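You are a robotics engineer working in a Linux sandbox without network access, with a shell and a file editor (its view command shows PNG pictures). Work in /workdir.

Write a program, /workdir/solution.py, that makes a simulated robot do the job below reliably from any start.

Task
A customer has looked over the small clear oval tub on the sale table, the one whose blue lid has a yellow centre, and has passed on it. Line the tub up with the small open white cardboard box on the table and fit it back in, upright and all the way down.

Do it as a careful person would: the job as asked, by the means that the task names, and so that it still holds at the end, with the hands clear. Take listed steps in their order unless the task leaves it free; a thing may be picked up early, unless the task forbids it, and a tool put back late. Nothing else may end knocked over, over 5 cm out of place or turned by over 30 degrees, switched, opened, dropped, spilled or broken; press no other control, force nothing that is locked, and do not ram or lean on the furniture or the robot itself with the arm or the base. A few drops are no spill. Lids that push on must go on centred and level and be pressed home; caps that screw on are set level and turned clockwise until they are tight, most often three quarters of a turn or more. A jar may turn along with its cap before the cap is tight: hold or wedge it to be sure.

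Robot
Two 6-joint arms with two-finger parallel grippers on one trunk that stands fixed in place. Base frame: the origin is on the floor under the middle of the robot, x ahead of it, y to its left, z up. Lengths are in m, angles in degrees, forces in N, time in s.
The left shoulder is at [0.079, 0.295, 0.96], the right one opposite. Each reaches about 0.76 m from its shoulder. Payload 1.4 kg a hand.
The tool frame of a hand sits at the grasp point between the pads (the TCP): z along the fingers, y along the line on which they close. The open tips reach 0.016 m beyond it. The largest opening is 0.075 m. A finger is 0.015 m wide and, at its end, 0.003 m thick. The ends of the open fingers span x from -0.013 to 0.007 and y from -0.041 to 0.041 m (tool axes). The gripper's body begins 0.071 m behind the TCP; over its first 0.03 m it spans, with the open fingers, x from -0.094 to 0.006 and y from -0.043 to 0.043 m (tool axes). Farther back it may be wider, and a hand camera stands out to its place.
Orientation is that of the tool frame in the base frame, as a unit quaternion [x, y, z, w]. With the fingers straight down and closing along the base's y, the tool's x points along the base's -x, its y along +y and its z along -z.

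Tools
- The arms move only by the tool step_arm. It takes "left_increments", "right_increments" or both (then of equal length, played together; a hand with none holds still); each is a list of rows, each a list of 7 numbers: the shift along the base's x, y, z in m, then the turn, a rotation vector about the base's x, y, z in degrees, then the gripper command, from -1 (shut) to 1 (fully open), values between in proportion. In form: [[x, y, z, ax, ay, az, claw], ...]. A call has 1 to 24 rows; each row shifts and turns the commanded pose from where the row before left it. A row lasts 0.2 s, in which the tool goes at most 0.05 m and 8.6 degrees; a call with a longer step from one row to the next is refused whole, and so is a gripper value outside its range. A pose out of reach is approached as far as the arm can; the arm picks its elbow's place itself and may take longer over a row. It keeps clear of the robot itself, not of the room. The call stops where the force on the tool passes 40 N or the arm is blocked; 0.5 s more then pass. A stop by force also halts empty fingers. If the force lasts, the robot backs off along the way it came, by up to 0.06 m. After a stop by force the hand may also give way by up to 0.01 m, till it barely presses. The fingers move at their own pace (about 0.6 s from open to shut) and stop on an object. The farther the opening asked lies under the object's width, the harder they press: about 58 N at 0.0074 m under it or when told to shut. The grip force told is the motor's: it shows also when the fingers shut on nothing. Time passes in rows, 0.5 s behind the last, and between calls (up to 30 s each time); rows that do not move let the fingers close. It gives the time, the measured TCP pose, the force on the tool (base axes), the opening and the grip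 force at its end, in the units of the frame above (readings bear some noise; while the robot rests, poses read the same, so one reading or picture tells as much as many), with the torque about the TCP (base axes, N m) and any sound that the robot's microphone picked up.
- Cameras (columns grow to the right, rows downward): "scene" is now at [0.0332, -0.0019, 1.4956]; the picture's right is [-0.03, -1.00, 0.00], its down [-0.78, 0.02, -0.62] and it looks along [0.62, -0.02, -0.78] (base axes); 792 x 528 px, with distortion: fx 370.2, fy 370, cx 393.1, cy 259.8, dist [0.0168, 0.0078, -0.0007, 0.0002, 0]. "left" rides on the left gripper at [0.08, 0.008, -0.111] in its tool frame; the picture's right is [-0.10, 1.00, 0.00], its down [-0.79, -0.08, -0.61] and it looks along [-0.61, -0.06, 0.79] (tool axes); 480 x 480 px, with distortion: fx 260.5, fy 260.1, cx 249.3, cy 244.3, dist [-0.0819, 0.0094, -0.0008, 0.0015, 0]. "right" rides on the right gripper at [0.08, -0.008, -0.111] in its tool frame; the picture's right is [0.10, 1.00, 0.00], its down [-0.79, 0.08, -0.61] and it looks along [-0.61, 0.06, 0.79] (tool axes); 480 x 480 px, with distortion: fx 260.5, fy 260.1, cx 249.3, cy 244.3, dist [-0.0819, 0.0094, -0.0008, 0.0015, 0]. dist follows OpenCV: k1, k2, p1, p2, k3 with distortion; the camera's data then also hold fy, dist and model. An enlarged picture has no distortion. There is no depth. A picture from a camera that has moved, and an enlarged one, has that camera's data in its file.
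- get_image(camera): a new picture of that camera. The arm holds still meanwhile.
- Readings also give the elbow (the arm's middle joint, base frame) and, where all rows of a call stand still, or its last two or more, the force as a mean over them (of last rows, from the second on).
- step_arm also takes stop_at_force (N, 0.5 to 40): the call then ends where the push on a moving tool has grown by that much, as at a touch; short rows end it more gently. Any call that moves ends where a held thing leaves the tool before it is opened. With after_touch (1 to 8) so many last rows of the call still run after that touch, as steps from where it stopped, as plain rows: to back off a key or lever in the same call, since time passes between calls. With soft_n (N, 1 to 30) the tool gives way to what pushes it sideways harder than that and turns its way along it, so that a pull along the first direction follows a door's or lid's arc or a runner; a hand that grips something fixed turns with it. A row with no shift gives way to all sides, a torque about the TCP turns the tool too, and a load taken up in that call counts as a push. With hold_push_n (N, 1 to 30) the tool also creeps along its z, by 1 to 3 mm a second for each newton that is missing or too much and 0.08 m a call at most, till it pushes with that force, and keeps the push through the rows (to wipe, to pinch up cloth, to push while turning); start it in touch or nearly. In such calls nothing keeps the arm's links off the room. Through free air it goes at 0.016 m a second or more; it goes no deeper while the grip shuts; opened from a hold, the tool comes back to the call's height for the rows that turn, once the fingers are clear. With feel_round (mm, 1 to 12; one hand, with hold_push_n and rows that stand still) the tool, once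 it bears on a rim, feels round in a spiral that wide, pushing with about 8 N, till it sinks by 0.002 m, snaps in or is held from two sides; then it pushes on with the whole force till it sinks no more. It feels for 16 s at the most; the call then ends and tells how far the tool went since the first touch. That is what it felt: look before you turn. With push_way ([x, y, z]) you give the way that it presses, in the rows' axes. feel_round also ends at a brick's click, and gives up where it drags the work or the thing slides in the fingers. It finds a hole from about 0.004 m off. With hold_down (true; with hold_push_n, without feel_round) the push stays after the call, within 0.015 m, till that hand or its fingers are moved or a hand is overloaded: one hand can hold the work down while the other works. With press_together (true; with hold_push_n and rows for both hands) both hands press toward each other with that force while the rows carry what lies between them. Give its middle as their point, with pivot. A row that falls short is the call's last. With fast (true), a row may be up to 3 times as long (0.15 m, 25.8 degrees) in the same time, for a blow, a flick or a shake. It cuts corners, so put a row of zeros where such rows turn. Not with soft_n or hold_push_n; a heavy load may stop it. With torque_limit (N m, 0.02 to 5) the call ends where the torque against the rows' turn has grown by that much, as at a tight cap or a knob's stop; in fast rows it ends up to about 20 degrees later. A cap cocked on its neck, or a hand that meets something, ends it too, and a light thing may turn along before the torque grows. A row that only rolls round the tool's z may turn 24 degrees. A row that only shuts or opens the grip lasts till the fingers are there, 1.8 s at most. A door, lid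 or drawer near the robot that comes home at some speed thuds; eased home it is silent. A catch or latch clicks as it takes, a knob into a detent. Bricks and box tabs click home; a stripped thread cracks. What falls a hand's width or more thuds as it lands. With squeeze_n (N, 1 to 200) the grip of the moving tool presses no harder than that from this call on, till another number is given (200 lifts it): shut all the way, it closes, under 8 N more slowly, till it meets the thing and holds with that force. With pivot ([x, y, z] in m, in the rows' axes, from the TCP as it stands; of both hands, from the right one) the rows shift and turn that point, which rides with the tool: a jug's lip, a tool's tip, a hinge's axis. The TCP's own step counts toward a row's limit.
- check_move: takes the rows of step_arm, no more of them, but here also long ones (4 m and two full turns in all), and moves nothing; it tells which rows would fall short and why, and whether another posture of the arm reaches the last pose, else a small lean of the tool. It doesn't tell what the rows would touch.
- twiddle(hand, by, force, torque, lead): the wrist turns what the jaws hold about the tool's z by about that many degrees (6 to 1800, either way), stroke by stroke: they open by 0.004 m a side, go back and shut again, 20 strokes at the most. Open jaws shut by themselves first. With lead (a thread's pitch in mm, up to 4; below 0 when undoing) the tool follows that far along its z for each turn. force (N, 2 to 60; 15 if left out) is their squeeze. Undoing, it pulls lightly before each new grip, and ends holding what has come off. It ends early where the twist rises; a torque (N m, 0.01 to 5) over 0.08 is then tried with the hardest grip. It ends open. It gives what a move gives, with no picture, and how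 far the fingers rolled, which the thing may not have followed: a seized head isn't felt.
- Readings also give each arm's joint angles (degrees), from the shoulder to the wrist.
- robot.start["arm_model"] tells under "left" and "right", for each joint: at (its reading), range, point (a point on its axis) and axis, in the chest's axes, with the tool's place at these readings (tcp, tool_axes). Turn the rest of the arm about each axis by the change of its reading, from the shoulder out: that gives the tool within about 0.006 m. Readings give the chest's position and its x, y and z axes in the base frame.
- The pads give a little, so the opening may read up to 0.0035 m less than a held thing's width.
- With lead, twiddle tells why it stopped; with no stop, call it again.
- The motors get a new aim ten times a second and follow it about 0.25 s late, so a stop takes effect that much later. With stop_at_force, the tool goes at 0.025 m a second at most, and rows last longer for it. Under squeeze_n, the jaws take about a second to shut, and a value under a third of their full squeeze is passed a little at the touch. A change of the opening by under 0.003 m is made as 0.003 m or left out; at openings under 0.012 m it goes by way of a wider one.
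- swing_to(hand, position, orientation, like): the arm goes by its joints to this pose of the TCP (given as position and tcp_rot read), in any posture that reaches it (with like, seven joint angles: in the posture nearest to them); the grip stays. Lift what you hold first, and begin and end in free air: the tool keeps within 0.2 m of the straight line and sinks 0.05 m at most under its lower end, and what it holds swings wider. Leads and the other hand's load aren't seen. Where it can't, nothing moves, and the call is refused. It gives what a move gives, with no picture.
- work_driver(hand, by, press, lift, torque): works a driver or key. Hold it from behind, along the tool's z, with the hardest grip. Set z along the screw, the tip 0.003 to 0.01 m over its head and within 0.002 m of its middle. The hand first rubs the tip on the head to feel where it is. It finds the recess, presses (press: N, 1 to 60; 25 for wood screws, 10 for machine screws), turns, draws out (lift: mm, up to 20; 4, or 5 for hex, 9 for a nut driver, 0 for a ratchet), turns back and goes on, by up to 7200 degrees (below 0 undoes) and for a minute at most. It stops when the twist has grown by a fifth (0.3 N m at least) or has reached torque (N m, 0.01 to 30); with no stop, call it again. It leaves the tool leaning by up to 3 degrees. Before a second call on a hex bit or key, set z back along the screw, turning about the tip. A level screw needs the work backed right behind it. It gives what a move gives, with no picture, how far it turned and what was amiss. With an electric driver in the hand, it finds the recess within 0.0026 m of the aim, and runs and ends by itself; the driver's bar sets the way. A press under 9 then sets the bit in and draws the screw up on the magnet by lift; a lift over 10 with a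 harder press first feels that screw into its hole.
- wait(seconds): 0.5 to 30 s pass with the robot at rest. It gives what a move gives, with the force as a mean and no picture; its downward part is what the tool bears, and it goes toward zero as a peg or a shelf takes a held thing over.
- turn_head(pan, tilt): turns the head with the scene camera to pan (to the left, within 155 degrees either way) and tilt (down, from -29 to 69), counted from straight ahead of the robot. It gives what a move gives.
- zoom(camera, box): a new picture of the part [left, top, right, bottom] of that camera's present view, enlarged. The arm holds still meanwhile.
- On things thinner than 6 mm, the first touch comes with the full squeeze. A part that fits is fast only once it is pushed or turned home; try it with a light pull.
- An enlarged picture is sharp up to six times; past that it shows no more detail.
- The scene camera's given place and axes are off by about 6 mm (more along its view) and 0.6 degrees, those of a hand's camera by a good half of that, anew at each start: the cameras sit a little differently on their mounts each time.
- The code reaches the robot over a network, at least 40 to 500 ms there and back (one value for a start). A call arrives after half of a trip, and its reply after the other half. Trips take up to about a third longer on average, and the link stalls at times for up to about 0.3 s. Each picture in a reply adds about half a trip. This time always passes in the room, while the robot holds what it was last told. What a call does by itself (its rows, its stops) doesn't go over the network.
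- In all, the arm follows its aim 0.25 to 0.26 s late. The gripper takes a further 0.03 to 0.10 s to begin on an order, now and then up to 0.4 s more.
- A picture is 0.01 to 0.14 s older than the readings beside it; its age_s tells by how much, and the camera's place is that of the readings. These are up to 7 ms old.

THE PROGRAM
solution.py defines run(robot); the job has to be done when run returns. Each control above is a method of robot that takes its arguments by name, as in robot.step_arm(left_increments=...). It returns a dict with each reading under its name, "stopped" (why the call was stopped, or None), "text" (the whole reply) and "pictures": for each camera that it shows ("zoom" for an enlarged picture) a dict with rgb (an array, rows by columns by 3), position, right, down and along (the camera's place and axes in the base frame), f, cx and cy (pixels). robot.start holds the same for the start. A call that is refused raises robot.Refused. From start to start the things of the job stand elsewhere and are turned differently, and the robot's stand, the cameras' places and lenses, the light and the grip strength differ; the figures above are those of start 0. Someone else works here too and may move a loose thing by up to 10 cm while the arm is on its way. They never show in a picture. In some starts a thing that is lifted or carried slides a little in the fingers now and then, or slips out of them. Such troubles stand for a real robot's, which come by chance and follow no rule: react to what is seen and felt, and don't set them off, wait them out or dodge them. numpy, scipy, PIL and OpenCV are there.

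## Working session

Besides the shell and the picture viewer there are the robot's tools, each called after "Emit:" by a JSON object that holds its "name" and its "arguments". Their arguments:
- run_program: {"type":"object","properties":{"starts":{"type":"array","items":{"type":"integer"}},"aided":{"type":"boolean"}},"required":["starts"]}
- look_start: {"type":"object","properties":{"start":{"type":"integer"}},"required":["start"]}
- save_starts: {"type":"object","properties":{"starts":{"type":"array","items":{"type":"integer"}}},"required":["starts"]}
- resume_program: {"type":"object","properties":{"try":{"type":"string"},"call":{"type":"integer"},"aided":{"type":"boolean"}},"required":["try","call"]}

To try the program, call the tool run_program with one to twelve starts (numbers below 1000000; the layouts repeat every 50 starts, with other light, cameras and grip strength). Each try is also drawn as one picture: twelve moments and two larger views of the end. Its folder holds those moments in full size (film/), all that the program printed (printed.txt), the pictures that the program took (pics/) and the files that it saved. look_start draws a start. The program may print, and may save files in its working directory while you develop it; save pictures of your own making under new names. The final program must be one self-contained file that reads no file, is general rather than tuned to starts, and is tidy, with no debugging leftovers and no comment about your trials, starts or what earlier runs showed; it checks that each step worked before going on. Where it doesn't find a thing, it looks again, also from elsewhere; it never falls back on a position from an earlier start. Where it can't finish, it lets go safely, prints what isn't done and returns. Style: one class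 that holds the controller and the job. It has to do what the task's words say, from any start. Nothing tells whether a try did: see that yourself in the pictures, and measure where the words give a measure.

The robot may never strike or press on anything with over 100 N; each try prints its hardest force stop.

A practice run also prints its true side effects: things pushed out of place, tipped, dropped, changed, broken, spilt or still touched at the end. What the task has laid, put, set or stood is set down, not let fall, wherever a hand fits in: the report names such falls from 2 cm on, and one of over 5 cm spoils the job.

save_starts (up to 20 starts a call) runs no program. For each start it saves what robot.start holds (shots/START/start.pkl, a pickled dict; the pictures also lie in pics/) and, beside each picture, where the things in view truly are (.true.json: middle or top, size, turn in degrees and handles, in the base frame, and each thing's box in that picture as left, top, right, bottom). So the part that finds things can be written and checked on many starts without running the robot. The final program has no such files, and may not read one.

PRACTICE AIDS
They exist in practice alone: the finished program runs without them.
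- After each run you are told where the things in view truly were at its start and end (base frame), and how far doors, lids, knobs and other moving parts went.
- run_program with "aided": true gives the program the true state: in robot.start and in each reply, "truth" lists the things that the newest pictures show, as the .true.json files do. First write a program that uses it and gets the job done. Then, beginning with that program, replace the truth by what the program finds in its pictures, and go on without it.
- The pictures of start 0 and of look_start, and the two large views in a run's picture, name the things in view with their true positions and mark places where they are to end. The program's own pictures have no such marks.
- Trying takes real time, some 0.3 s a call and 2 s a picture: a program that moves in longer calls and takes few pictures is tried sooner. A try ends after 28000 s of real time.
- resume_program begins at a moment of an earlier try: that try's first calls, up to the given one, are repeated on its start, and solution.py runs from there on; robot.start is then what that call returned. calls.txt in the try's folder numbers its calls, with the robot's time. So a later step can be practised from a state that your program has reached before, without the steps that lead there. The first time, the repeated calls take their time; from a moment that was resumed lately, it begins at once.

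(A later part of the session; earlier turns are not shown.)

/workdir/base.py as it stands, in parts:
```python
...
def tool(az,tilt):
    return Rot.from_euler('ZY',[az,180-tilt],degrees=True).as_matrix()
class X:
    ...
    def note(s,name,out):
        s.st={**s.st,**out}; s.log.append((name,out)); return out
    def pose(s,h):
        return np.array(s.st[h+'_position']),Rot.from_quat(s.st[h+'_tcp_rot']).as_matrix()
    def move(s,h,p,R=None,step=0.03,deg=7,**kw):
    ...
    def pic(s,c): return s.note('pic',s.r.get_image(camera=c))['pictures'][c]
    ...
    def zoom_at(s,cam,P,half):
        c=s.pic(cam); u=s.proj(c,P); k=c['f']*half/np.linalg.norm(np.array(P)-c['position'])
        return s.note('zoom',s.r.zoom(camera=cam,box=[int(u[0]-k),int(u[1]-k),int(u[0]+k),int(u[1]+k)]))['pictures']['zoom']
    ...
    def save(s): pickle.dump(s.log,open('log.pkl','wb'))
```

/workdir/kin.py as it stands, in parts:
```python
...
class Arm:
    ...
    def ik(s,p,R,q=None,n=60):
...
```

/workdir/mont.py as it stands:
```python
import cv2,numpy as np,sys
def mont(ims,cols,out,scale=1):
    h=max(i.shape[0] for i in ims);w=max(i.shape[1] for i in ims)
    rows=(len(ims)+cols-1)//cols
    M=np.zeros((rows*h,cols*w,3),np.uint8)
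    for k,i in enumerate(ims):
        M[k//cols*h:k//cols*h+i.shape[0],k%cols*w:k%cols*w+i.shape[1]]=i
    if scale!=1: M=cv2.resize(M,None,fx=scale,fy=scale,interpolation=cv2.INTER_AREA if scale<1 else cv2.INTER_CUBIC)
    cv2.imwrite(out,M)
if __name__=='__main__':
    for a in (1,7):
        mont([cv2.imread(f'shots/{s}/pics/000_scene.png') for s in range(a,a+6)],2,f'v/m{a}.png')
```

```bash
cd /workdir; cat base.py > solution.py; cat >> solution.py <<'E'
def run(robot):
    x=X(robot)
    x.move('right',[.27,-.36,1.02],tool(0,0))
    x.note('head',robot.turn_head(pan=10,tilt=40))
    x.move('left',[.40,.1,1.1],tool(0,60))
    x.move('left',[.45,.1,1.15],tool(-30,130))
    x.zoom_at('scene',[.42,.12,1.14],.10)
    x.claw['left']=-1
    x.move('left',[.45,.1,1.15],tool(-30,130))
    x.move('left',[.45,.1,1.15],tool(-30,130))
    x.zoom_at('scene',[.42,.12,1.14],.10)
    x.pic('left')
    x.claw['left']=1
    x.move('left',[.45,.1,1.15],tool(-30,100))
    x.move('left',[.45,.1,1.15],tool(-30,100)@Rot.from_euler('z',-55,degrees=True).as_matrix())
    x.zoom_at('scene',[.42,.12,1.16],.10)
    x.move('left',[.45,.1,1.15],tool(-30,100))
    x.move('left',[.45,.1,1.15],tool(-30,100)@Rot.from_euler('z',100,degrees=True).as_matrix())
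    x.zoom_at('scene',[.42,.12,1.16],.10)
    x.save()
E
```

```text
(no output)
```

Emit:
{"name": "run_program", "arguments": {"starts": [3]}}

```text
start 3: the program ran to its end; ended at 27 s after 19 calls; force stops 0; side effects: none; picture: runs/004_start3/film.png
truly, at the start (base frame, m): oval tub middle [0.538, 0.176, 0.85], turned 1.0 degrees; white box top [0.535, -0.034, 0.804], turned -39.0 degrees; oval tub lid middle [0.538, 0.176, 0.896], turned 1.0 degrees; small cardboard tray middle [0.535, -0.034, 0.827], turned -39.0 degrees
truly, at the end (base frame, m): oval tub middle [0.538, 0.176, 0.85], turned 1.0 degrees; white box top [0.535, -0.034, 0.804], turned -39.0 degrees; oval tub lid middle [0.538, 0.176, 0.896], turned 1.0 degrees; small cardboard tray middle [0.535, -0.034, 0.827], turned -39.0 degrees; pepper-labeled shaker flap middle [0.766, 0.022, 0.865], turned to -0.0 degrees (shut 0.0, open 120.0)
truly, parts that move: pepper-labeled shaker flap turns from 0 (shut) to 120 (open) degrees: -0 at the start, -0 to -0 on the way, -0 at the end; kitchen scale tare button slides from 0 (shut) to 2 (open) mm: -0 at the start, -0 to -0 on the way, -0 at the end; salt-labeled shaker flap turns from 0 (shut) to 120 (open) degrees: -0 at the start, -0 to -0 on the way, -0 at the end
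move right [ 0.27 -0.36  1.02] err [-1.8 -0.1  0.7] [-0.2  0.2 -0.1] None [-3.5, 2.6, -4.0] [-13.3, -2.1, 0.0, 97.4, 84.9, 90.2, -13.2] []
move left [0.4 0.1 1.1] err [ 0.7 -1.8 -3.1] [-0.2  0.8  0.1] None [2.0, -1.8, 1.6] [42.4, -6.0, 0.0, 99.7, 35.1, 125.3, 25.2] []
move left [0.45 0.1  1.15] err [-7.5  1.5  0.9] [2.  7.4 3.1] None [-2.6, 0.0, 1.8] [28.1, -1.2, 0.0, 146.0, -87.3, 92.1, 0.7] []
move left [0.45 0.1  1.15] err [-6.9  1.3 -0.5] [2.  7.3 3.1] None [-1.9, 0.5, 3.0] [28.1, -0.8, 0.0, 146.0, -87.8, 92.0, 0.7] []
move left [0.45 0.1  1.15] err [-6.8  1.2 -0.5] [2.3 7.3 2.7] None [-0.5, 0.8, -2.9] [27.9, -0.8, 0.0, 145.9, -87.7, 91.4, 0.8] []
move left [0.45 0.1  1.15] err [ 2.2  0.1 -5.3] [ 0.   0.2 -0.1] None [-1.0, -1.6, -4.6] [25.0, -14.5, 0.0, 134.2, -39.6, 85.0, 0.9] []
move left [0.45 0.1  1.15] err [-1.7  0.1 11.3] [ 0.1 -0.7  0.5] None [-0.5, -1.0, 1.6] [18.3, -13.2, 0.0, 134.2, -41.7, 78.8, 56.6] []
move left [0.45 0.1  1.15] err [ 1.7  0.1 -3.8] [-0.6  0.6  0.1] None [4.0, -0.3, 1.1] [25.1, -14.8, 0.0, 133.9, -38.9, 85.3, 1.6] []
move left [0.45 0.1  1.15] err [-0.7  0.9  4.1] [-0.1 -0.2 -0.2] None [-0.3, 0.7, 2.6] [34.3, -9.0, 0.0, 140.4, -51.7, 94.0, -100.8] []
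```

```bash
cd /workdir; python3 -c "
from mont import *
import glob
p=sorted(glob.glob('runs/*'))[-1]
mont([cv2.convertScaleAbs(cv2.imread(n),alpha=1.8) for n in sorted(glob.glob(p+'/pics/*zoom.png'))],2,'v/a.png')"
```

```text
(no output)
```

View /workdir/v/a.png

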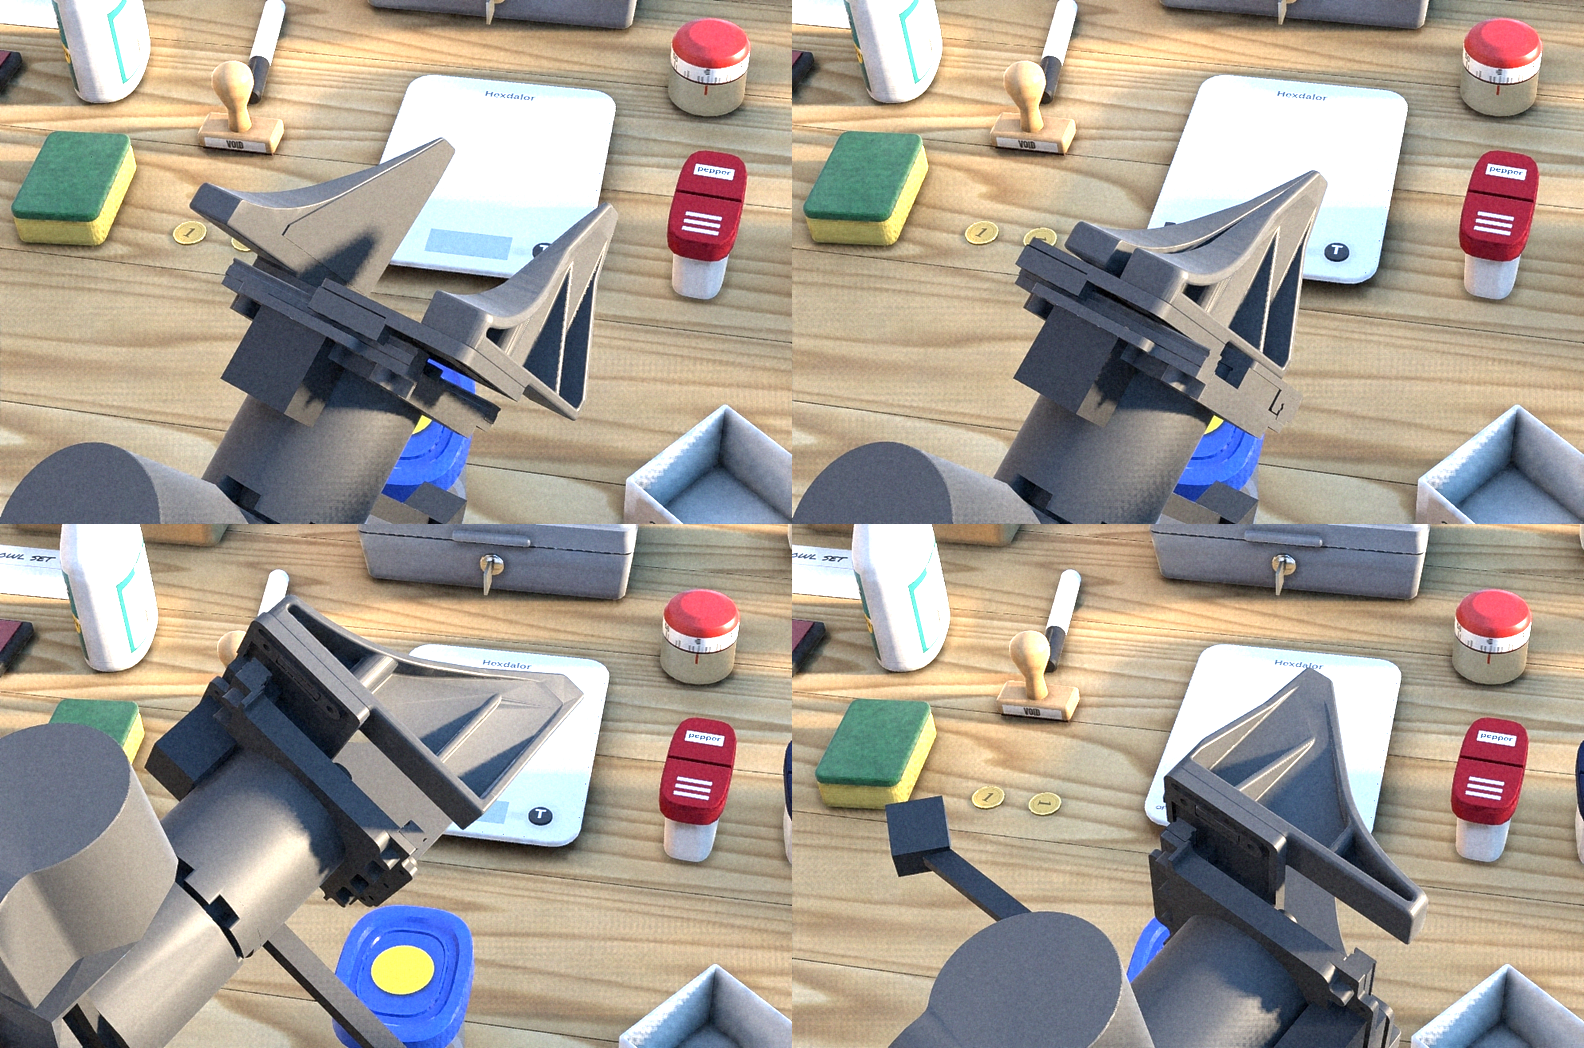

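```bash
cd /workdir; cat >> base.py <<'E'
    def rows(s,h,rows,**kw):
        o=s.note('rows',s.r.step_arm(**{h+'_increments':rows},**kw)); return o
    def tub(s,cam):
        o=s.note('pic',s.r.get_image(camera=cam))
        return {t['name']:(t.get('centre'),t.get('yaw'),t.get('tilt')) for t in o['truth'] if 'tub' in t['name']}
    def lid_y(s,h,dist):
        c=s.pic(h); p,R=s.pose(h)
        hsv=cv2.cvtColor(c['rgb'],cv2.COLOR_RGB2HSV)
        m=((hsv[...,0]>105)&(hsv[...,0]<128)&(hsv[...,1]>130)&(hsv[...,2]>40)).astype(np.uint8)
        m[:150]=0;m[330:]=0
        n,l,st,ce=cv2.connectedComponentsWithStats(m); k=1+np.argmax(st[1:,4])
        v,u=np.nonzero(l==k)
        K=np.array([[c['f'],0,c['cx']],[0,c['fy'],c['cy']],[0,0,1]])
        xy=cv2.undistortPoints(np.c_[u,v].astype(float)[:,None],K,np.array(c['dist']))[:,0]
        d=(xy[:,:1]*c['right']+xy[:,1:]*c['down']+c['along'])@R
        o=(c['position']-p)@R
        sl=d[:,1]/np.hypot(d[:,0],d[:,2])
        el=np.arctan2(d[:,0],d[:,2]).mean()
        y=o[1]+dist*(sl.min()+sl.max())/2
        print('lid in tool',round(y,4),'width',round(dist*np.ptp(sl),4),'xz',np.round([o[0]+dist*np.sin(el),o[2]+dist*np.cos(el)],4))
        return y
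E
cat base.py > solution.py; cat >> solution.py <<'E'
def run(robot):
    x=X(robot)
    x.move('right',[.27,-.36,1.02],tool(0,0))
    x.note('head',robot.turn_head(pan=0,tilt=50))
    R=tool(1,55)
    x.move('left',[.36,.176,1.0],R)
    x.move('left',[.42,.175,.872],R)
    for i in range(3):
        o=x.rows('left',[[0,0,0,0,0,0,1]]); print('zero',o['left_position'],o['left_ft_force'])
    for d in [.001]*6+[-.001]*8+[.001]*2:
        o=x.rows('left',[[0,d,0,0,0,0,1]]); print('dy',d,o['left_position'],o['left_ft_force'])
    for d in [.002]*5+[-.002]*7+[.002]*2:
        o=x.rows('left',[[0,0,d,0,0,0,1]]); print('dz',d,o['left_position'],o['left_ft_force'])
    x.move('left',[.47,.175,.872],R)
    for i in range(3):
        p,_=x.pose('left'); y=x.lid_y('left',.538-p[0]+.137)
        x.move('left',[.47,p[1]+y,.872],R)
    for i in range(14):
        o=x.rows('left',[[.005,0,0,0,0,0,1]]); print(o['left_position'],o['left_ft_force'],x.tub('left'))
    x.zoom_at('scene',[.53,.176,.88],.1)
    o=x.rows('left',[[0,0,0,0,0,0,-1]],squeeze_n=15); print(o['text'],x.tub('left'))
    o=x.rows('left',[[0,0,.01,0,0,0,-1]]*7); print(o['text'],x.tub('left'))
    x.zoom_at('scene',[.53,.176,.95],.1)
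    x.move('right',[.5,-.05,1.0],tool(80,60))
    x.zoom_at('right',[.53,.176,.95],.1)
    x.save()
E
```

```text
(no output)
```

Emit:
{"name": "run_program", "arguments": {"starts": [3], "aided": true}}

```text
start 3: the program ran to its end; ended at 81 s after 83 calls; force stops 0; side effects: toy tub/cap is still touched; picture: runs/005_start3/film.png
truly, at the start (base frame, m): oval tub middle [0.538, 0.176, 0.85], turned 1.0 degrees; white box top [0.535, -0.034, 0.804], turned -39.0 degrees; oval tub lid middle [0.538, 0.176, 0.896], turned 1.0 degrees; small cardboard tray middle [0.535, -0.034, 0.827], turned -39.0 degrees
truly, at the end (base frame, m): oval tub middle [0.557, 0.167, 0.905], turned -6.0 degrees; white box top [0.535, -0.034, 0.804], turned -39.0 degrees; oval tub lid middle [0.558, 0.166, 0.951], turned -6.0 degrees; small cardboard tray middle [0.535, -0.034, 0.827], turned -39.0 degrees; kitchen scale tare button middle [0.764, 0.13, 0.819], slid to -0.0 (shut 0.0, open 0.002); scale power switch middle [0.764, 0.252, 0.822], slid to 0.0 (shut 0.0, open 0.008); pepper-labeled shaker flap middle [0.766, 0.022, 0.865], turned to -0.0 degrees (shut 0.0, open 120.0); salt-labeled shaker flap middle [0.77, -0.067, 0.865], turned to -0.0 degrees (shut 0.0, open 120.0); pepper-labeled shaker top middle [0.79, 0.02, 0.858], turned 175.0 degrees; pepper-labeled shaker middle [0.79, 0.02, 0.83], turned 175.0 degrees; coin middle [0.76, 0.35, 0.801], turned 180.0 degrees; salt-labeled shaker top middle [0.79, -0.065, 0.858], turned -176.0 degrees; kitchen scale middle [0.85, 0.185, 0.809], turned -90.0 degrees; salt-labeled shaker middle [0.79, -0.065, 0.83], turned -176.0 degrees; coin middle [0.76, 0.395, 0.801], turned -110.0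 degrees; serving bowl middle [0.81, -0.215, 0.83], turned 180.0 degrees
truly, parts that move: kitchen scale tare button slides from 0 (shut) to 2 (open) mm: -0 at the start, -0 to -0 on the way, -0 at the end; pepper-labeled shaker flap turns from 0 (shut) to 120 (open) degrees: -0 at the start, -0 to -0 on the way, -0 at the end; salt-labeled shaker flap turns from 0 (shut) to 120 (open) degrees: -0 at the start, -0 to -0 on the way, -0 at the end; scale power switch slides from 0 (shut) to 8 (open) mm: 0 at the start, 0 to 0 on the way, 0 at the end
, 'oval tub lid': ([0.555, 0.165, 0.896], -6.0, 0)}
[0.5279, 0.1677, 0.871] [-4.3, 0.7, 0.6] {'oval tub': ([0.555, 0.165, 0.85], -6.0, 0), 'oval tub lid': ([0.555, 0.165, 0.896], -6.0, 0)}
[0.5333, 0.1678, 0.8724] [-2.5, -2.0, -0.5] {'oval tub': ([0.556, 0.165, 0.85], -6.0, 0), 'oval tub lid': ([0.556, 0.165, 0.896], -6.0, 0)}
[0.5381, 0.1678, 0.872] [-7.6, 1.7, 0.5] {'oval tub': ([0.56, 0.165, 0.85], -6.0, 0), 'oval tub lid': ([0.56, 0.165, 0.896], -6.0, 0)}
time: 71.9
left_position: [0.5383, 0.1678, 0.8724]
left_tcp_rot: [-0.01, 0.885, 0.003, 0.465]
left_ft_force: [-3.3, 0.0, 0.5]
left_mean force: [-3.04, 0.43, 0.7]
left_wrist_torque: [-0.05, -0.03, 0.11]
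left_grip_width: 0.0742
left_grasp_force: 11.7
left_joint angles: [20.1, 24.6, 0.0, 116.4, -14.5, 107.2, 12.6]
left_elbow: [0.1821, 0.2552, 1.2001]
right_position: [0.2696, -0.361, 1.0213]
right_tcp_rot: [0.001, 1.0, -0.002, 0.001]
right_ft_force: [-1.6, 1.3, -0.1]
right_mean force: [-1.05, 0.36, -0.76]
right_wrist_torque: [-0.03, -0.02, -0.01]
right_grip_width: 0.0749
right_grasp_force: 0.1
right_joint angles: [-13.4, -1.9, 0.0, 97.0, 84.8, 90.2, -13.3]
right_elbow: [0.0709, -0.303, 1.2239]
left joints allow a turn about the tool's z of: [130.0, -100.0]
chest position: [0.0002, -0.0, 0.96]
chest axes: [[1.0, 0.0, 0.0], [0.0, 1.0, 0.0], [0.0, 0.0, 1.0]]
head pan, tilt: [-0.1, 50.0] {'oval tub': ([0.56, 0.165, 0.85], -6.0, 0), 'oval tub lid': ([0.56, 0.165, 0.896], -6.0, 0)}
time: 74.6
left_position: [0.5353, 0.1685, 0.9288]
left_tcp_rot: [-0.006, 0.893, 0.008, 0.449]
left_ft_force: [0.1, -0.1, -5.2]
left_wrist_torque: [-0.01, -0.11, 0.0]
left_grip_width: 0.0739
left_grasp_force: 11.5
left_joint angles: [20.1, 18.4, 0.0, 109.0, 1.2, 107.1, 12.6]
left_elbow: [0.157, 0.265, 1.2109]
right_position: [0.2696, -0.361, 1.0214]
right_tcp_rot: [0.001, 1.0, -0.002, 0.001]
right_ft_force: [-0.7, 0.5, -0.5]
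right_wrist_torque: [-0.02, 0.0, -0.05]
right_grip_width: 0.0749
right_grasp_force: 0.1
right_joint angles: [-13.4, -1.9, 0.0, 97.0, 84.9, 90.2, -13.3]
right_elbow: [0.0709, -0.303, 1.2239]
left joints allow a turn about the tool's z of: [130.0, -100.0]
chest position: [0.0002, -0.0, 0.96]
chest axes: [[1.0, 0.0, 0.0], [0.0, 1.0, 0.0], [0.0, 0.0, 1.0]]
head pan, tilt: [-0.1, 50.0] {'oval tub': ([0.556, 0.167, 0.905], -6.0, 2), 'oval tub lid': ([0.558, 0.166, 0.951], -6.0, 2)}
move right [ 0.5  -0.05  1.  ] err [ 0.2 -1.3  1.3] [-0.8  0.1 -0.4] None [-7.9, -1.4, -2.7] [17.3, 27.3, 0.0, 79.2, 35.5, 40.4, -44.4] []
```

```bash
cd /workdir; grep -v -e elbow -e right_ -e chest -e head runs/005*/printed.txt | cut -c1-190
```

```text
move right [ 0.27 -0.36  1.02] err [-1.8 -0.1  0.7] [-0.2  0.2 -0.1] None [-3.5, 2.6, -4.0] [-13.3, -2.1, 0.0, 97.4, 84.9, 90.2, -13.2] []
move left [0.36  0.176 1.   ] err [ 1.1 -1.5 -0.1] [-0.1  0.5 -0. ] None [3.0, -1.6, 1.8] [33.6, -21.6, 0.0, 131.0, 21.5, 117.5, 21.8] []
move left [0.42  0.175 0.872] err [ 0.2 -0.8  5.3] [-0.2 -0.7  0.2] None [-2.5, 0.2, 3.6] [27.2, 3.2, 0.0, 143.2, -18.6, 113.0, 17.2] []
zero [0.4202, 0.1746, 0.8763] [-0.1, -0.7, 2.6]
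zero [0.4202, 0.1746, 0.8762] [0.0, -0.5, 2.0]
zero [0.4201, 0.1747, 0.8762] [-0.1, -1.3, 2.2]
dy 0.001 [0.4202, 0.1765, 0.8756] [-0.2, -1.2, 1.2]
dy 0.001 [0.419, 0.178, 0.8741] [1.6, -1.5, 1.3]
dy 0.001 [0.4192, 0.1789, 0.8738] [-1.4, 1.0, 1.3]
dy 0.001 [0.4199, 0.1798, 0.8738] [0.7, -2.1, 0.6]
dy 0.001 [0.4191, 0.1814, 0.8727] [0.5, -1.3, -2.0]
dy 0.001 [0.4192, 0.1814, 0.8727] [1.6, -1.9, 0.4]
dy -0.001 [0.4191, 0.1812, 0.8726] [1.1, -0.4, -0.2]
dy -0.001 [0.4187, 0.1807, 0.8723] [-0.6, 0.3, -1.7]
dy -0.001 [0.4186, 0.1796, 0.8724] [-0.1, 0.1, 1.2]
dy -0.001 [0.4187, 0.1792, 0.8725] [-0.7, 0.9, 1.1]
dy -0.001 [0.4185, 0.1792, 0.8725] [0.1, 1.5, 1.0]
dy -0.001 [0.4183, 0.1779, 0.8726] [-1.0, 1.8, 2.3]
dy -0.001 [0.4183, 0.1779, 0.8726] [-0.8, 1.5, 1.8]
dy -0.001 [0.4175, 0.176, 0.8728] [-0.8, 1.0, 1.1]
dy 0.001 [0.4177, 0.1763, 0.8728] [-3.0, 2.5, 1.0]
dy 0.001 [0.4177, 0.1762, 0.8728] [-1.9, 1.0, 2.5]
dz 0.002 [0.418, 0.1772, 0.8729] [-1.6, 1.4, 0.0]
dz 0.002 [0.4186, 0.1763, 0.8738] [-0.5, 1.5, -1.6]
dz 0.002 [0.4175, 0.1767, 0.873] [-0.1, 0.9, -3.4]
dz 0.002 [0.4172, 0.1765, 0.8755] [0.6, 0.9, -2.1]
dz 0.002 [0.4171, 0.1769, 0.8763] [0.3, 0.6, -3.5]
dz -0.002 [0.4174, 0.1774, 0.8762] [-1.0, 0.8, -2.0]
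dz -0.002 [0.4174, 0.1771, 0.8762] [-1.8, 0.7, -1.2]
dz -0.002 [0.4185, 0.1757, 0.8771] [0.8, -0.3, 0.6]
dz -0.002 [0.419, 0.1759, 0.8761] [-0.7, 0.6, 2.0]
dz -0.002 [0.4203, 0.1746, 0.875] [0.7, -0.2, 3.2]
dz -0.002 [0.4202, 0.1746, 0.8734] [0.1, 0.7, 1.9]
dz -0.002 [0.4198, 0.1748, 0.8712] [0.0, 1.0, 2.1]
dz 0.002 [0.4198, 0.1748, 0.8712] [0.6, 1.3, 1.0]
dz 0.002 [0.4198, 0.1751, 0.8713] [1.0, -0.9, -1.9]
move left [0.47  0.175 0.872] err [-2.8  1.1  4.7] [ 0.1 -0.7  0.6] None [-5.5, 2.0, 0.4] [23.3, 11.6, 0.0, 133.7, -18.3, 110.3, 14.6] []
lid in tool -0.0067 width 0.0579 xz [-0.063  0.04 ]
move left [0.47   0.1694 0.872 ] err [ 0.8  1.4 -1.7] [ 0.2  0.6 -0.1] None [-5.1, 0.1, 0.8] [23.5, 13.6, 0.0, 131.9, -17.4, 109.7, 14.6] []
lid in tool -0.0002 width 0.0585 xz [-0.0681  0.0295]
move left [0.47   0.1706 0.872 ] err [ 1.8 -0.6 -0.4] [ 0.1  0.1 -0.2] None [3.7, -0.2, -0.8] [23.7, 13.5, 0.0, 132.0, -17.8, 109.9, 14.6] []
lid in tool -0.0004 width 0.0575 xz [-0.0656  0.0306]
move left [0.47   0.1696 0.872 ] err [ 1.2 -0.7 -0.6] [ 0.1  0.1 -0.2] None [1.6, -0.3, -0.5] [23.8, 13.5, 0.0, 132.0, -17.8, 109.9, 14.7] []
[0.4719, 0.17, 0.8698] [-3.8, 1.4, 1.2] {'oval tub': ([0.538, 0.176, 0.85], 1.0, 0), 'oval tub lid': ([0.538, 0.176, 0.896], 1.0, 0)}
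[0.4782, 0.1684, 0.8715] [-3.9, 1.3, 1.2] {'oval tub': ([0.538, 0.176, 0.85], 1.0, 0), 'oval tub lid': ([0.538, 0.176, 0.896], 1.0, 0)}
[0.4826, 0.1677, 0.8717] [-4.4, 2.5, 0.2] {'oval tub': ([0.538, 0.176, 0.85], 1.0, 0), 'oval tub lid': ([0.538, 0.176, 0.896], 1.0, 0)}
[0.4876, 0.1677, 0.8729] [-3.3, 0.7, -0.7] {'oval tub': ([0.538, 0.176, 0.85], 1.0, 0), 'oval tub lid': ([0.538, 0.176, 0.896], 1.0, 0)}
[0.4936, 0.1675, 0.8729] [-4.8, 1.2, 0.7] {'oval tub': ([0.539, 0.175, 0.85], 1.0, 0), 'oval tub lid': ([0.539, 0.175, 0.896], 1.0, 0)}
[0.4977, 0.1675, 0.8721] [-3.8, 1.7, 0.8] {'oval tub': ([0.541, 0.174, 0.85], 1.0, 0), 'oval tub lid': ([0.541, 0.174, 0.896], 1.0, 0)}
[0.5034, 0.1683, 0.8711] [-4.8, 0.0, 0.5] {'oval tub': ([0.543, 0.173, 0.85], 0.0, 0), 'oval tub lid': ([0.543, 0.173, 0.896], 0.0, 0)}
[0.5091, 0.1677, 0.8712] [-1.2, -0.9, 1.2] {'oval tub': ([0.547, 0.17, 0.85], -1.0, 0), 'oval tub lid': ([0.547, 0.17, 0.896], -1.0, 0)}
[0.514, 0.1673, 0.8715] [-4.7, 0.9, 0.0] {'oval tub': ([0.55, 0.168, 0.85], -3.0, 0), 'oval tub lid': ([0.55, 0.168, 0.896], -3.0, 0)}
[0.5186, 0.1675, 0.8719] [-4.3, 0.9, 0.1] {'oval tub': ([0.553, 0.167, 0.85], -4.0, 0), 'oval tub lid': ([0.553, 0.167, 0.896], -4.0, 0)}
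[0.5236, 0.1671, 0.8717] [-6.4, 0.7, 1.2] {'oval tub': ([0.555, 0.165, 0.85], -6.0, 0), 'oval tub lid': ([0.555, 0.165, 0.896], -6.0, 0)}
[0.5279, 0.1677, 0.871] [-4.3, 0.7, 0.6] {'oval tub': ([0.555, 0.165, 0.85], -6.0, 0), 'oval tub lid': ([0.555, 0.165, 0.896], -6.0, 0)}
[0.5333, 0.1678, 0.8724] [-2.5, -2.0, -0.5] {'oval tub': ([0.556, 0.165, 0.85], -6.0, 0), 'oval tub lid': ([0.556, 0.165, 0.896], -6.0, 0)}
[0.5381, 0.1678, 0.872] [-7.6, 1.7, 0.5] {'oval tub': ([0.56, 0.165, 0.85], -6.0, 0), 'oval tub lid': ([0.56, 0.165, 0.896], -6.0, 0)}
time: 71.9
left_position: [0.5383, 0.1678, 0.8724]
left_tcp_rot: [-0.01, 0.885, 0.003, 0.465]
left_ft_force: [-3.3, 0.0, 0.5]
left_mean force: [-3.04, 0.43, 0.7]
left_wrist_torque: [-0.05, -0.03, 0.11]
left_grip_width: 0.0742
left_grasp_force: 11.7
left_joint angles: [20.1, 24.6, 0.0, 116.4, -14.5, 107.2, 12.6]
left joints allow a turn about the tool's z of: [130.0, -100.0]
time: 74.6
left_position: [0.5353, 0.1685, 0.9288]
left_tcp_rot: [-0.006, 0.893, 0.008, 0.449]
left_ft_force: [0.1, -0.1, -5.2]
left_wrist_torque: [-0.01, -0.11, 0.0]
left_grip_width: 0.0739
left_grasp_force: 11.5
left_joint angles: [20.1, 18.4, 0.0, 109.0, 1.2, 107.1, 12.6]
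left joints allow a turn about the tool's z of: [130.0, -100.0]
move right [ 0.5  -0.05  1.  ] err [ 0.2 -1.3  1.3] [-0.8  0.1 -0.4] None [-7.9, -1.4, -2.7] [17.3, 27.3, 0.0, 79.2, 35.5, 40.4, -44.4] []
```

```bash
cd /workdir; ls runs/005*/pics | grep png | tr '\n' ' '; python3 -c "
from mont import *
import glob
p=sorted(glob.glob('runs/*'))[-1]
L=sorted(glob.glob(p+'/pics/*left.png'));Z=sorted(glob.glob(p+'/pics/*zoom.png'))
mont([cv2.imread(n)[::-1,::-1] for n in [L[1],L[7],L[-1]]]+[cv2.imread(n)[:480,156:636] for n in Z[:2]]+[cv2.imread(Z[2])[::-1,::-1]],3,'v/a.png')"
```

```text
000_left.png 000_right.png 000_scene.png 047_left.png 049_left.png 051_left.png 055_left.png 057_left.png 059_left.png 062_left.png 064_left.png 066_left.png 068_left.png 071_left.png 073_left.png 075_left.png 077_left.png 080_left.png 082_left.png 084_left.png 085_scene.png 086_zoom.png 088_left.png 090_left.png 091_scene.png 092_zoom.png 094_right.png 095_zoom.png 
```

View /workdir/v/a.png

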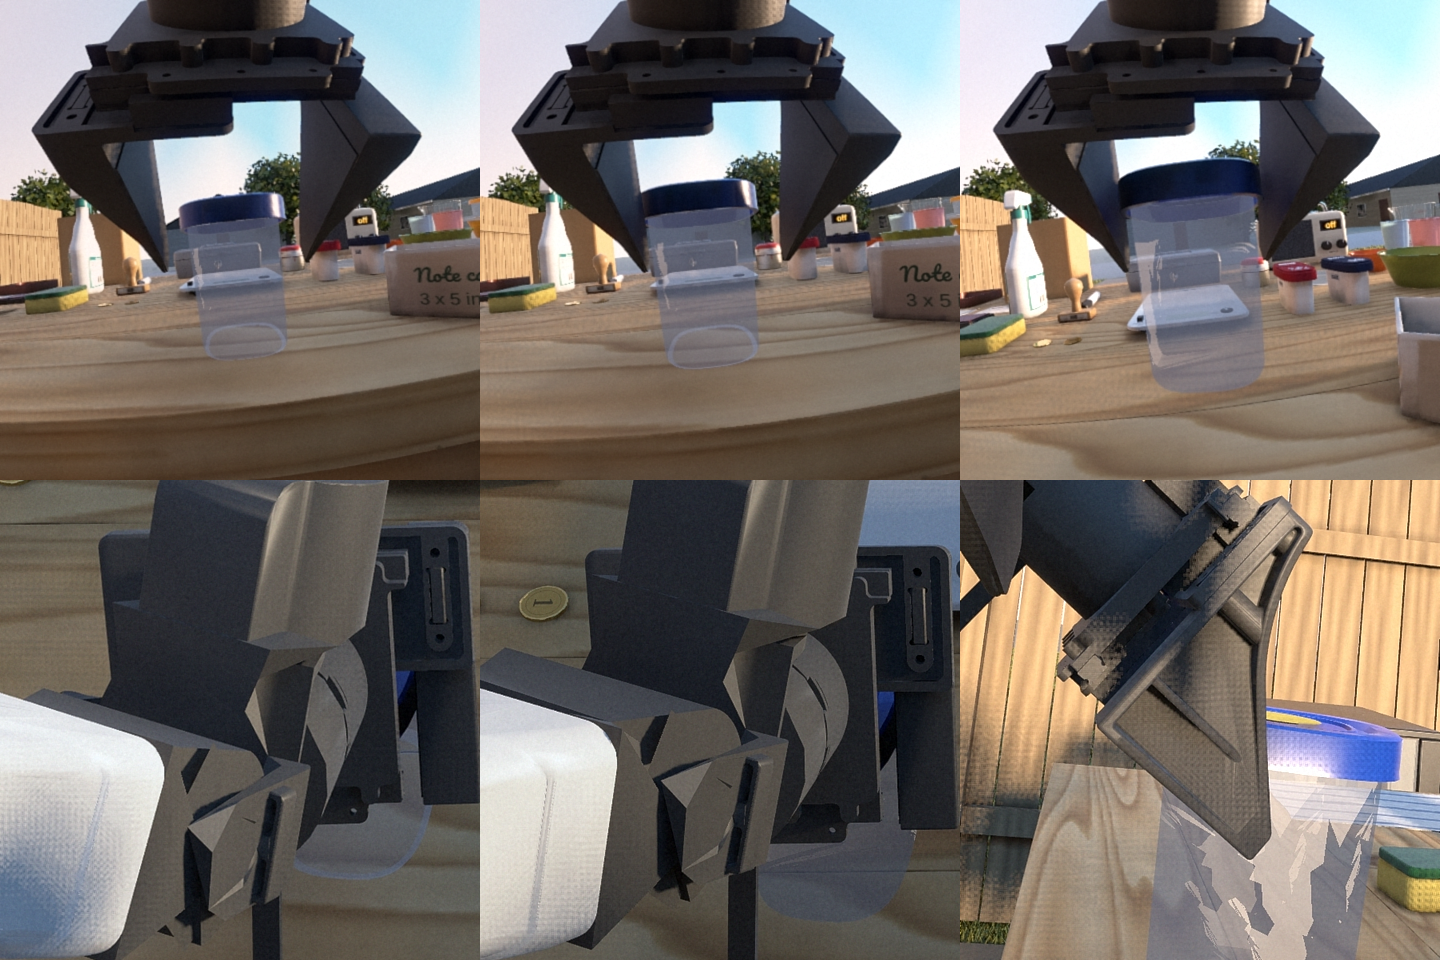

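```bash
cd /workdir; cat > reach.py <<'E'
import numpy as np, json, pickle
from kin import *
def aik(side,p,R):
    """analytic; returns q(deg) and stretch slack (m)"""
    sg=1 if side=='left' else -1
    z=R[:,2]; w=p-0.1665*z-0.0439*R[:,0]     # point on joint-5 axis
    d=w-np.array([.06,.3*sg,.96]); psi=np.arctan2(d[1],d[0])
    e=np.array([np.cos(psi),np.sin(psi),0]); n=np.array([-e[1],e[0],0])
    out=np.arcsin(np.clip(z@n,-1,1)); pitch=np.arctan2(-z[2],z@e)   # down from horizontal
    r=np.hypot(d[0],d[1])-.02-.0706*np.cos(pitch); h=d[2]+.0706*np.sin(pitch)
    L1,L2=.264,np.hypot(.06,.245); D=np.hypot(r,h)
    slack=L1+L2-D
    if slack<0: return None,slack
    el=np.arctan2(h,r)+np.arccos((L1*L1+D*D-L2*L2)/(2*L1*D))
    bend=np.pi-np.arccos((L1*L1+L2*L2-D*D)/(2*L1*L2))
    q2=90-np.degrees(el); q3=np.degrees(bend+np.arctan2(.06,.245)); q4=90+np.degrees(pitch)-q2-q3
    ax5=np.cos(pitch)*np.array([0,0,1.])+np.sin(pitch)*e
    q6=np.degrees(np.arctan2(R[:,1]@ax5,-R[:,0]@ax5))
    return np.array([-sg*np.degrees(psi),q2,q3,q4,90+sg*np.degrees(out),q6]),slack
def slack(side,p,R):
    q,s=aik(side,p,R)
    if q is None: return s
    m=min(88-abs(q[3]),88-abs(q[4]-90),118-abs(q[5]),175-q[2])
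    return min(s,m*.002)
def layout(s):
    T={}
    for c in('scene','left','right'):
        for t in json.load(open(f'shots/{s}/pics/000_{c}.true.json'))['things']: T[t['name']]=t
    return T.get('oval tub'),T.get('small cardboard tray')
if __name__=='__main__':
    d=pickle.load(open('shots/0/start.pkl','rb'))
    for side,p,az,t in(('left',[.5,.1,.88],-70,55),('right',[.5,-.1,.88],70,65)):
        a=Arm(d,side);print(np.degrees(a.ik(np.array(p),tool(az,t))[0]).round(1),aik(side,np.array(p),tool(az,t)))
    def best(c,ax,tilt,offs,slides,side):
        b=-1
        for f in(0,180):
            for o in offs:
                for sl in slides:
                    u=np.array([np.cos(np.radians(ax+f)),np.sin(np.radians(ax+f)),0]);a=np.radians(ax+f+o)
                    p=np.array([c[0],c[1],.89])+sl*u-.024*np.array([np.cos(a),np.sin(a),0])
                    b=max(b,min(slack(side,p+[0,0,dz],tool(ax+f+o,tilt)) for dz in(0,.07)))
        return int(b*1000)
    for s in range(30):
        t,b=layout(s)
        if b is None: continue
        w=lambda a:(a+90)%180-90
        print(f"{s:2d} tub {t['centre'][:2]} {w(t['yaw']):4.0f}",*[f"{max(best(t['centre'],t['yaw'],ti,o,[0],h) for h in ('left','right')):4d}" for o in([0],[-15,0,15]) for ti in(55,70,82)],
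         f"| box {b['centre'][:2]} {w(b['yaw']+90):4.0f}",*[' '+h[0]+''.join(f"{best(b['centre'],b['yaw']+90,ti,o,[-.015,0,.015],h):4d}" for o in([0],[-15,0,15]) for ti in(55,70,82)) for h in ('left','right')])
E
python3 reach.py
```

```text
[ 13.4  28.7 104.    9.1  46.9 -41. ] (array([ 13.36445103,  29.35025578, 103.62929997,   8.87335847,
        46.83144128,  41.05748778]), np.float64(0.15069019576438591))
[ 10.9  28.5 112.3  -8.6  38.9 -35.3] (array([ 10.84685052,  29.23424274, 111.7884497 ,  -8.73825068,
        38.91284784, -35.28446563]), np.float64(0.17753379051520757))
 0 tub [0.662, 0.168]  -70  -24   11   31   21   67   63 | box [0.6, -0.012]   87  l -48 -20  15   2  45  54  r -22  10  31  25  69  63
 1 tub [0.608, 0.202]   83  -81  -45  -17  -25  -12   16 | box [0.559, 0.005]  -68  l  75  86  76 104 117  76  r -80 -84-103 -22   3  18
 2 tub [0.676, 0.228]  -25   63  115   74   73  115   86 | box [0.613, 0.054]   86  l -60 -42 -19  -5  33  38  r -41  -2  31   1  47  72
 3 tub [0.538, 0.176]    1  108   82   39  111   94   76 | box [0.535, -0.034]   51  l -96-107-125 -38 -24  -9  r 128 109  58 132 109  75
 4 tub [0.669, 0.065]  -54   10   59   88   34   85   88 | box [0.594, -0.11]   11  l -40   1  33  -2  45  74  r 133 105  58 134 116  66
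 5 tub [0.635, 0.224]   57  -17    7   17   34   60   45 | box [0.581, -0.208]   62  l-184-170-152-128 -92 -59  r  73  55  40 103  85  70
 6 tub [0.618, 0.157]  -37   98  114   64  112  114   73 | box [0.59, 0.001]    0  l  68 102  84  89 119  84  r  67 102  84  88 118  84
 7 tub [0.508, 0.266]   71   16   17   46   69   39   59 | box [0.526, -0.023]    5  l  80  80  70 111 115  70  r 121 111  61 132 111  65
 8 tub [0.588, 0.094]  -76   29   51   34   73   78   67 | box [0.609, -0.193]  -76  l -60 -13  14 -35  13  42  r -80 -92-108 -23 -12  -6
 9 tub [0.682, 0.056]  -80  -73  -38   -3  -27   16   46 | box [0.544, -0.098]  -84  l  14  58  62  49  98  89  r  -2   1  -1  54  46  27
10 tub [0.527, 0.172]   50   52   85   83   80   85   90 | box [0.565, -0.101]  -13  l  43  93  92  60 113  92  r 105  90  71 132 105  71
11 tub [0.614, 0.106]   60   -4   44   74    9   61   92 | box [0.584, -0.148]  -30  l  20  71  88  23  75  91  r  79  67  54 110  99  66
12 tub [0.644, 0.056]  -11   58  111   74   62  115   85 | box [0.643, -0.207]  -44  l -55  -4  24 -55  -4  24  r  17  54  41  61  85  76
13 tub [0.553, 0.162]  -13  113   86   37  119   92   46 | box [0.561, -0.078]   24  l -44 -14  21   5  48  59  r 133  99  51 133 104  55
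14 tub [0.723, 0.11]   54  -90  -42  -14  -77  -27    1 | box [0.556, -0.104]   89  l -21  19  44  20  67  81  r  11  31  14  65  55  39
15 tub [0.527, 0.069]   54   89  113   65   97  113   78 | box [0.621, -0.214]   75  l-170-139-105-120 -79 -50  r -13  10  16  40  59  44
16 tub [0.618, 0.199]   66  -51  -15   13    5   35   31 | box [0.525, -0.208]   36  l-185-191-211-126-102 -70  r 111  85  43 111  85  62
17 tub [0.493, 0.139]  -70   80   53   35  102   82   51 | box [0.593, -0.019]  -33  l  86 114  73  86 118  78  r -21   8  27  28  67  58
19 tub [0.61, 0.145]    0  110  107   58  118  107   71 | box [0.56, -0.238]  -12  l -59 -13  15 -34  15  44  r 123  96  45 123  96  61
20 tub [0.539, 0.231]    1  100   73   32  109   84   42 | box [0.588, -0.123]  -88  l -45  -3  27  -6  40  69  r -30 -21 -23  25  47  29
21 tub [0.5, 0.092]  -24  100   73   31  105   79   43 | box [0.652, -0.161]   88  l-129 -90 -59 -87 -42 -14  r -80 -72 -73 -23  11  29
22 tub [0.72, 0.03]   73  -99  -57  -28  -65  -18    9 | box [0.639, -0.134]  -64  l -32  15  44 -14  36  65  r -94 -96-114 -35  -8  20
23 tub [0.548, 0.213]   37   84   59   70  108   90   73 | box [0.639, 0.025]   14  l  15  62  75  45  96  89  r  39  91  92  47 100  94
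24 tub [0.516, 0.013]  -83   65   55   40  103   85   70 | box [0.611, -0.182]   81  l-125 -90 -56 -80 -36  -7  r -19  -1  13  34  54  38
25 tub [0.546, 0.26]   62   45   36   35   78   51   41 | box [0.61, -0.168]  -81  l -61 -16  11 -31  17  46  r -80 -91-108 -23  -8   7
26 tub [0.655, -0.052]   28   50  103   76   50  103   83 | box [0.503, -0.136]   68  l -65 -41  -9 -10  28  45  r  85  60  45 109  91  50
27 tub [0.614, -0.052]   12   81  114   66   86  114   92 | box [0.527, -0.183]   -9  l  -5  40  70  21  71  91  r 114  88  43 114  88  62
28 tub [0.554, 0.2]   21  108   90   57  114   90   76 | box [0.55, -0.06]   50  l-121-132-150 -63 -48 -30  r 123 111  60 133 111  70
29 tub [0.526, 0.208]  -27   99   73   33  109   87   48 | box [0.642, 0.016]   54  l-134-136-153 -76 -47 -12  r  26  76  94  44  96  94
```

```bash
cd /workdir; cat > fitlid0.py <<'E'
import cv2,json,numpy as np
from scipy.optimize import least_squares
p='runs/003_start3/pics/010_zoom'
c={k:np.array(v) if isinstance(v,list) else v for k,v in json.load(open(p+'.json')).items()}
im=cv2.GaussianBlur(cv2.imread(p+'.png'),(0,0),1).astype(float)
B,G,R=im[...,0],im[...,1],im[...,2]
def cont(m):
    cs,_=cv2.findContours(m.astype(np.uint8),cv2.RETR_EXTERNAL,cv2.CHAIN_APPROX_NONE);return max(cs,key=len)[:,0].astype(float)
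C=cont(B-np.maximum(R,G)>30);Y=cont((G-B>30)&(G>.9*R)&(G>90))
def proj(P):
    d=P-c['position'];z=d@c['along'];return np.c_[c['cx']+c['f']*(d@c['right'])/z,c['cy']+c['f']*(d@c['down'])/z]
t=np.linspace(0,2*np.pi,400,endpoint=False)
def ring(a,b,n,z,x):
    r=(abs(np.cos(t)/a)**n+abs(np.sin(t)/b)**n)**(-1/n)
    return np.c_[x[0]+r*np.cos(t+x[2]),x[1]+r*np.sin(t+x[2]),z+0*t]
def dist(P,Q):
    h=cv2.convexHull(proj(P).astype(np.float32));return np.array([cv2.pointPolygonTest(h,tuple(q),True) for q in Q])
def res(x):
    a,b,n,zt,ry,zy=x[3:]
    return np.r_[dist(np.r_[ring(a,b,n,.888,x),ring(a,b,n,zt,x)],C)-.5,dist(ring(ry,ry,2,zy,x),Y)-.5]
x0=np.array([.538,.176,0.017,.0495,.038,3,.902,.017,.903])
r=least_squares(res,x0,diff_step=None,x_scale=[1e-3,1e-3,.01,1e-3,1e-3,.1,1e-3,1e-3,1e-3],jac=lambda x:np.stack([(res(x+d)-res(x))/d.sum() for d in np.diag([1e-4,1e-4,1e-3,1e-4,1e-4,1e-2,1e-4,1e-4,1e-4])],1))
print(r.x.round(4),np.sqrt(np.mean(r.fun**2)))
a,b,n=r.x[3:6]
P=ring(a,b,n,0,[0,0,0])[:,:2]
t=np.linspace(0,2*np.pi,4000,endpoint=False)
for al in range(0,91,10):
    P=ring(a,b,n,0,[0,0,np.radians(al)])[:,:2]; T=np.roll(P,-1,0)-P
    out=[]
    for W in(.074,.071,.066):
      for d in np.arange(-.05,0,.0002):
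        m=P[:,0]<=d
        if m.sum()>2 and np.ptp(P[m,1])>=W: break
      i=np.where(m)[0][np.argmax(P[m,1])];j=np.where(m)[0][np.argmin(P[m,1])]
      ang=lambda k:np.degrees(np.arctan(T[k,1]/T[k,0]))
      out.append(f"W{W} depth {d:.4f} mid {(P[i,1]+P[j,1])/2:.4f} x {P[i,0]:.3f} {P[j,0]:.3f} ang {ang(i):3.0f} {ang(j):3.0f}")
    print(al,' | '.join(out))
import glob
L=sorted(glob.glob('runs/005_start3/pics/*left.png'))
for n in(L[1],L[-1]):
    im=cv2.imread(n)[::-1,::-1]; print(im[208 if n==L[1] else 180,150:310:8,::-1].tolist())
E
python3 fitlid0.py
```

```text
[0.5393 0.1569 0.0283 0.0494 0.038  2.9105 0.9044 0.0177 0.9045] 0.9662984702091412
0 W0.074 depth -0.0204 mid 0.0000 x -0.020 -0.020 ang   9  -9 | W0.071 depth -0.0274 mid 0.0000 x -0.027 -0.027 ang  16 -16 | W0.066 depth -0.0338 mid -0.0000 x -0.034 -0.034 ang  26 -26
10 W0.074 depth -0.0214 mid -0.0026 x -0.021 -0.021 ang  15  -7 | W0.071 depth -0.0274 mid -0.0030 x -0.027 -0.027 ang  19 -16 | W0.066 depth -0.0334 mid -0.0030 x -0.033 -0.033 ang  26 -28
20 W0.074 depth -0.0232 mid -0.0052 x -0.023 -0.023 ang  23 -11 | W0.071 depth -0.0274 mid -0.0055 x -0.027 -0.027 ang  25 -20 | W0.066 depth -0.0324 mid -0.0055 x -0.032 -0.032 ang  29 -33
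30 W0.074 depth -0.0240 mid -0.0070 x -0.024 -0.024 ang  31 -20 | W0.071 depth -0.0268 mid -0.0072 x -0.027 -0.027 ang  32 -28 | W0.066 depth -0.0308 mid -0.0073 x -0.031 -0.031 ang  34 -38
40 W0.074 depth -0.0240 mid -0.0076 x -0.024 -0.024 ang  40 -30 | W0.071 depth -0.0260 mid -0.0078 x -0.026 -0.026 ang  40 -34 | W0.066 depth -0.0290 mid -0.0079 x -0.029 -0.029 ang  41 -40
50 W0.074 depth -0.0240 mid -0.0067 x -0.024 -0.024 ang  49 -34 | W0.071 depth -0.0256 mid -0.0070 x -0.026 -0.026 ang  49 -36 | W0.066 depth -0.0282 mid -0.0076 x -0.028 -0.028 ang  50 -39
60 W0.074 depth -0.0252 mid -0.0054 x -0.025 -0.025 ang  56 -30 | W0.071 depth -0.0266 mid -0.0061 x -0.027 -0.027 ang  57 -30 | W0.066 depth -0.0288 mid -0.0071 x -0.029 -0.029 ang  59 -31
70 W0.074 depth -0.0276 mid -0.0049 x -0.028 -0.028 ang  61 -28 | W0.071 depth -0.0288 mid -0.0057 x -0.029 -0.029 ang  63 -30 | W0.066 depth -0.0306 mid -0.0070 x -0.031 -0.031 ang  66 -33
80 W0.074 depth -0.0300 mid -0.0036 x -0.030 -0.030 ang  64 -39 | W0.071 depth -0.0310 mid -0.0042 x -0.031 -0.031 ang  66 -42 | W0.066 depth -0.0324 mid -0.0053 x -0.032 -0.032 ang  70 -47
90 W0.074 depth -0.0312 mid 0.0000 x -0.031 -0.031 ang  57 -57 | W0.071 depth -0.0322 mid 0.0000 x -0.032 -0.032 ang  61 -60 | W0.066 depth -0.0334 mid -0.0000 x -0.033 -0.033 ang  65 -65
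[[46, 53, 68], [83, 78, 85], [244, 238, 238], [244, 238, 238], [81, 75, 99], [50, 49, 76], [26, 31, 60], [20, 25, 46], [14, 22, 46], [15, 22, 47], [11, 19, 43], [17, 22, 47], [15, 22, 48], [24, 32, 65], [39, 47, 83], [109, 101, 127], [233, 219, 228], [39, 41, 34], [11, 15, 2], [49, 43, 48]]
[[42, 51, 72], [108, 100, 103], [4, 13, 27], [6, 14, 30], [6, 13, 28], [7, 12, 29], [13, 18, 33], [15, 20, 36], [15, 24, 43], [12, 23, 48], [14, 25, 54], [14, 21, 45], [12, 20, 44], [16, 25, 51], [18, 28, 61], [17, 28, 64], [14, 27, 66], [8, 17, 45], [5, 12, 32], [34, 34, 47]]
```

```bash
cd /workdir; python3 -c "
from mont import *
o=[]
for h in('left','right'):
    I=np.array([cv2.imread(f'shots/{s}/pics/000_{h}.png') for s in range(30)]).astype(float)
    o.append(np.clip(np.median(I,0)*2,0,255).astype(np.uint8)[160:480])
    o.append(np.clip(I[1:4].mean(3).transpose(1,2,0)*2,0,255).astype(np.uint8)[160:480])
mont(o,2,'v/a.png',1.5)
import json
for s in range(8):
    c=json.load(open(f'shots/{s}/pics/000_left.json'));print(c['f'],c['cx'],c['cy'],c['fy'],c['dist'])
"
```

```text
260.5 249.3 244.3 260.1 [-0.0819, 0.0094, -0.0008, 0.0015, 0]
260.5 249.3 244.3 260.1 [-0.0819, 0.0094, -0.0008, 0.0015, 0]
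260.5 249.3 244.3 260.1 [-0.0819, 0.0094, -0.0008, 0.0015, 0]
260.5 249.3 244.3 260.1 [-0.0819, 0.0094, -0.0008, 0.0015, 0]
260.5 249.3 244.3 260.1 [-0.0819, 0.0094, -0.0008, 0.0015, 0]
260.5 249.3 244.3 260.1 [-0.0819, 0.0094, -0.0008, 0.0015, 0]
260.5 249.3 244.3 260.1 [-0.0819, 0.0094, -0.0008, 0.0015, 0]
260.5 249.3 244.3 260.1 [-0.0819, 0.0094, -0.0008, 0.0015, 0]
```

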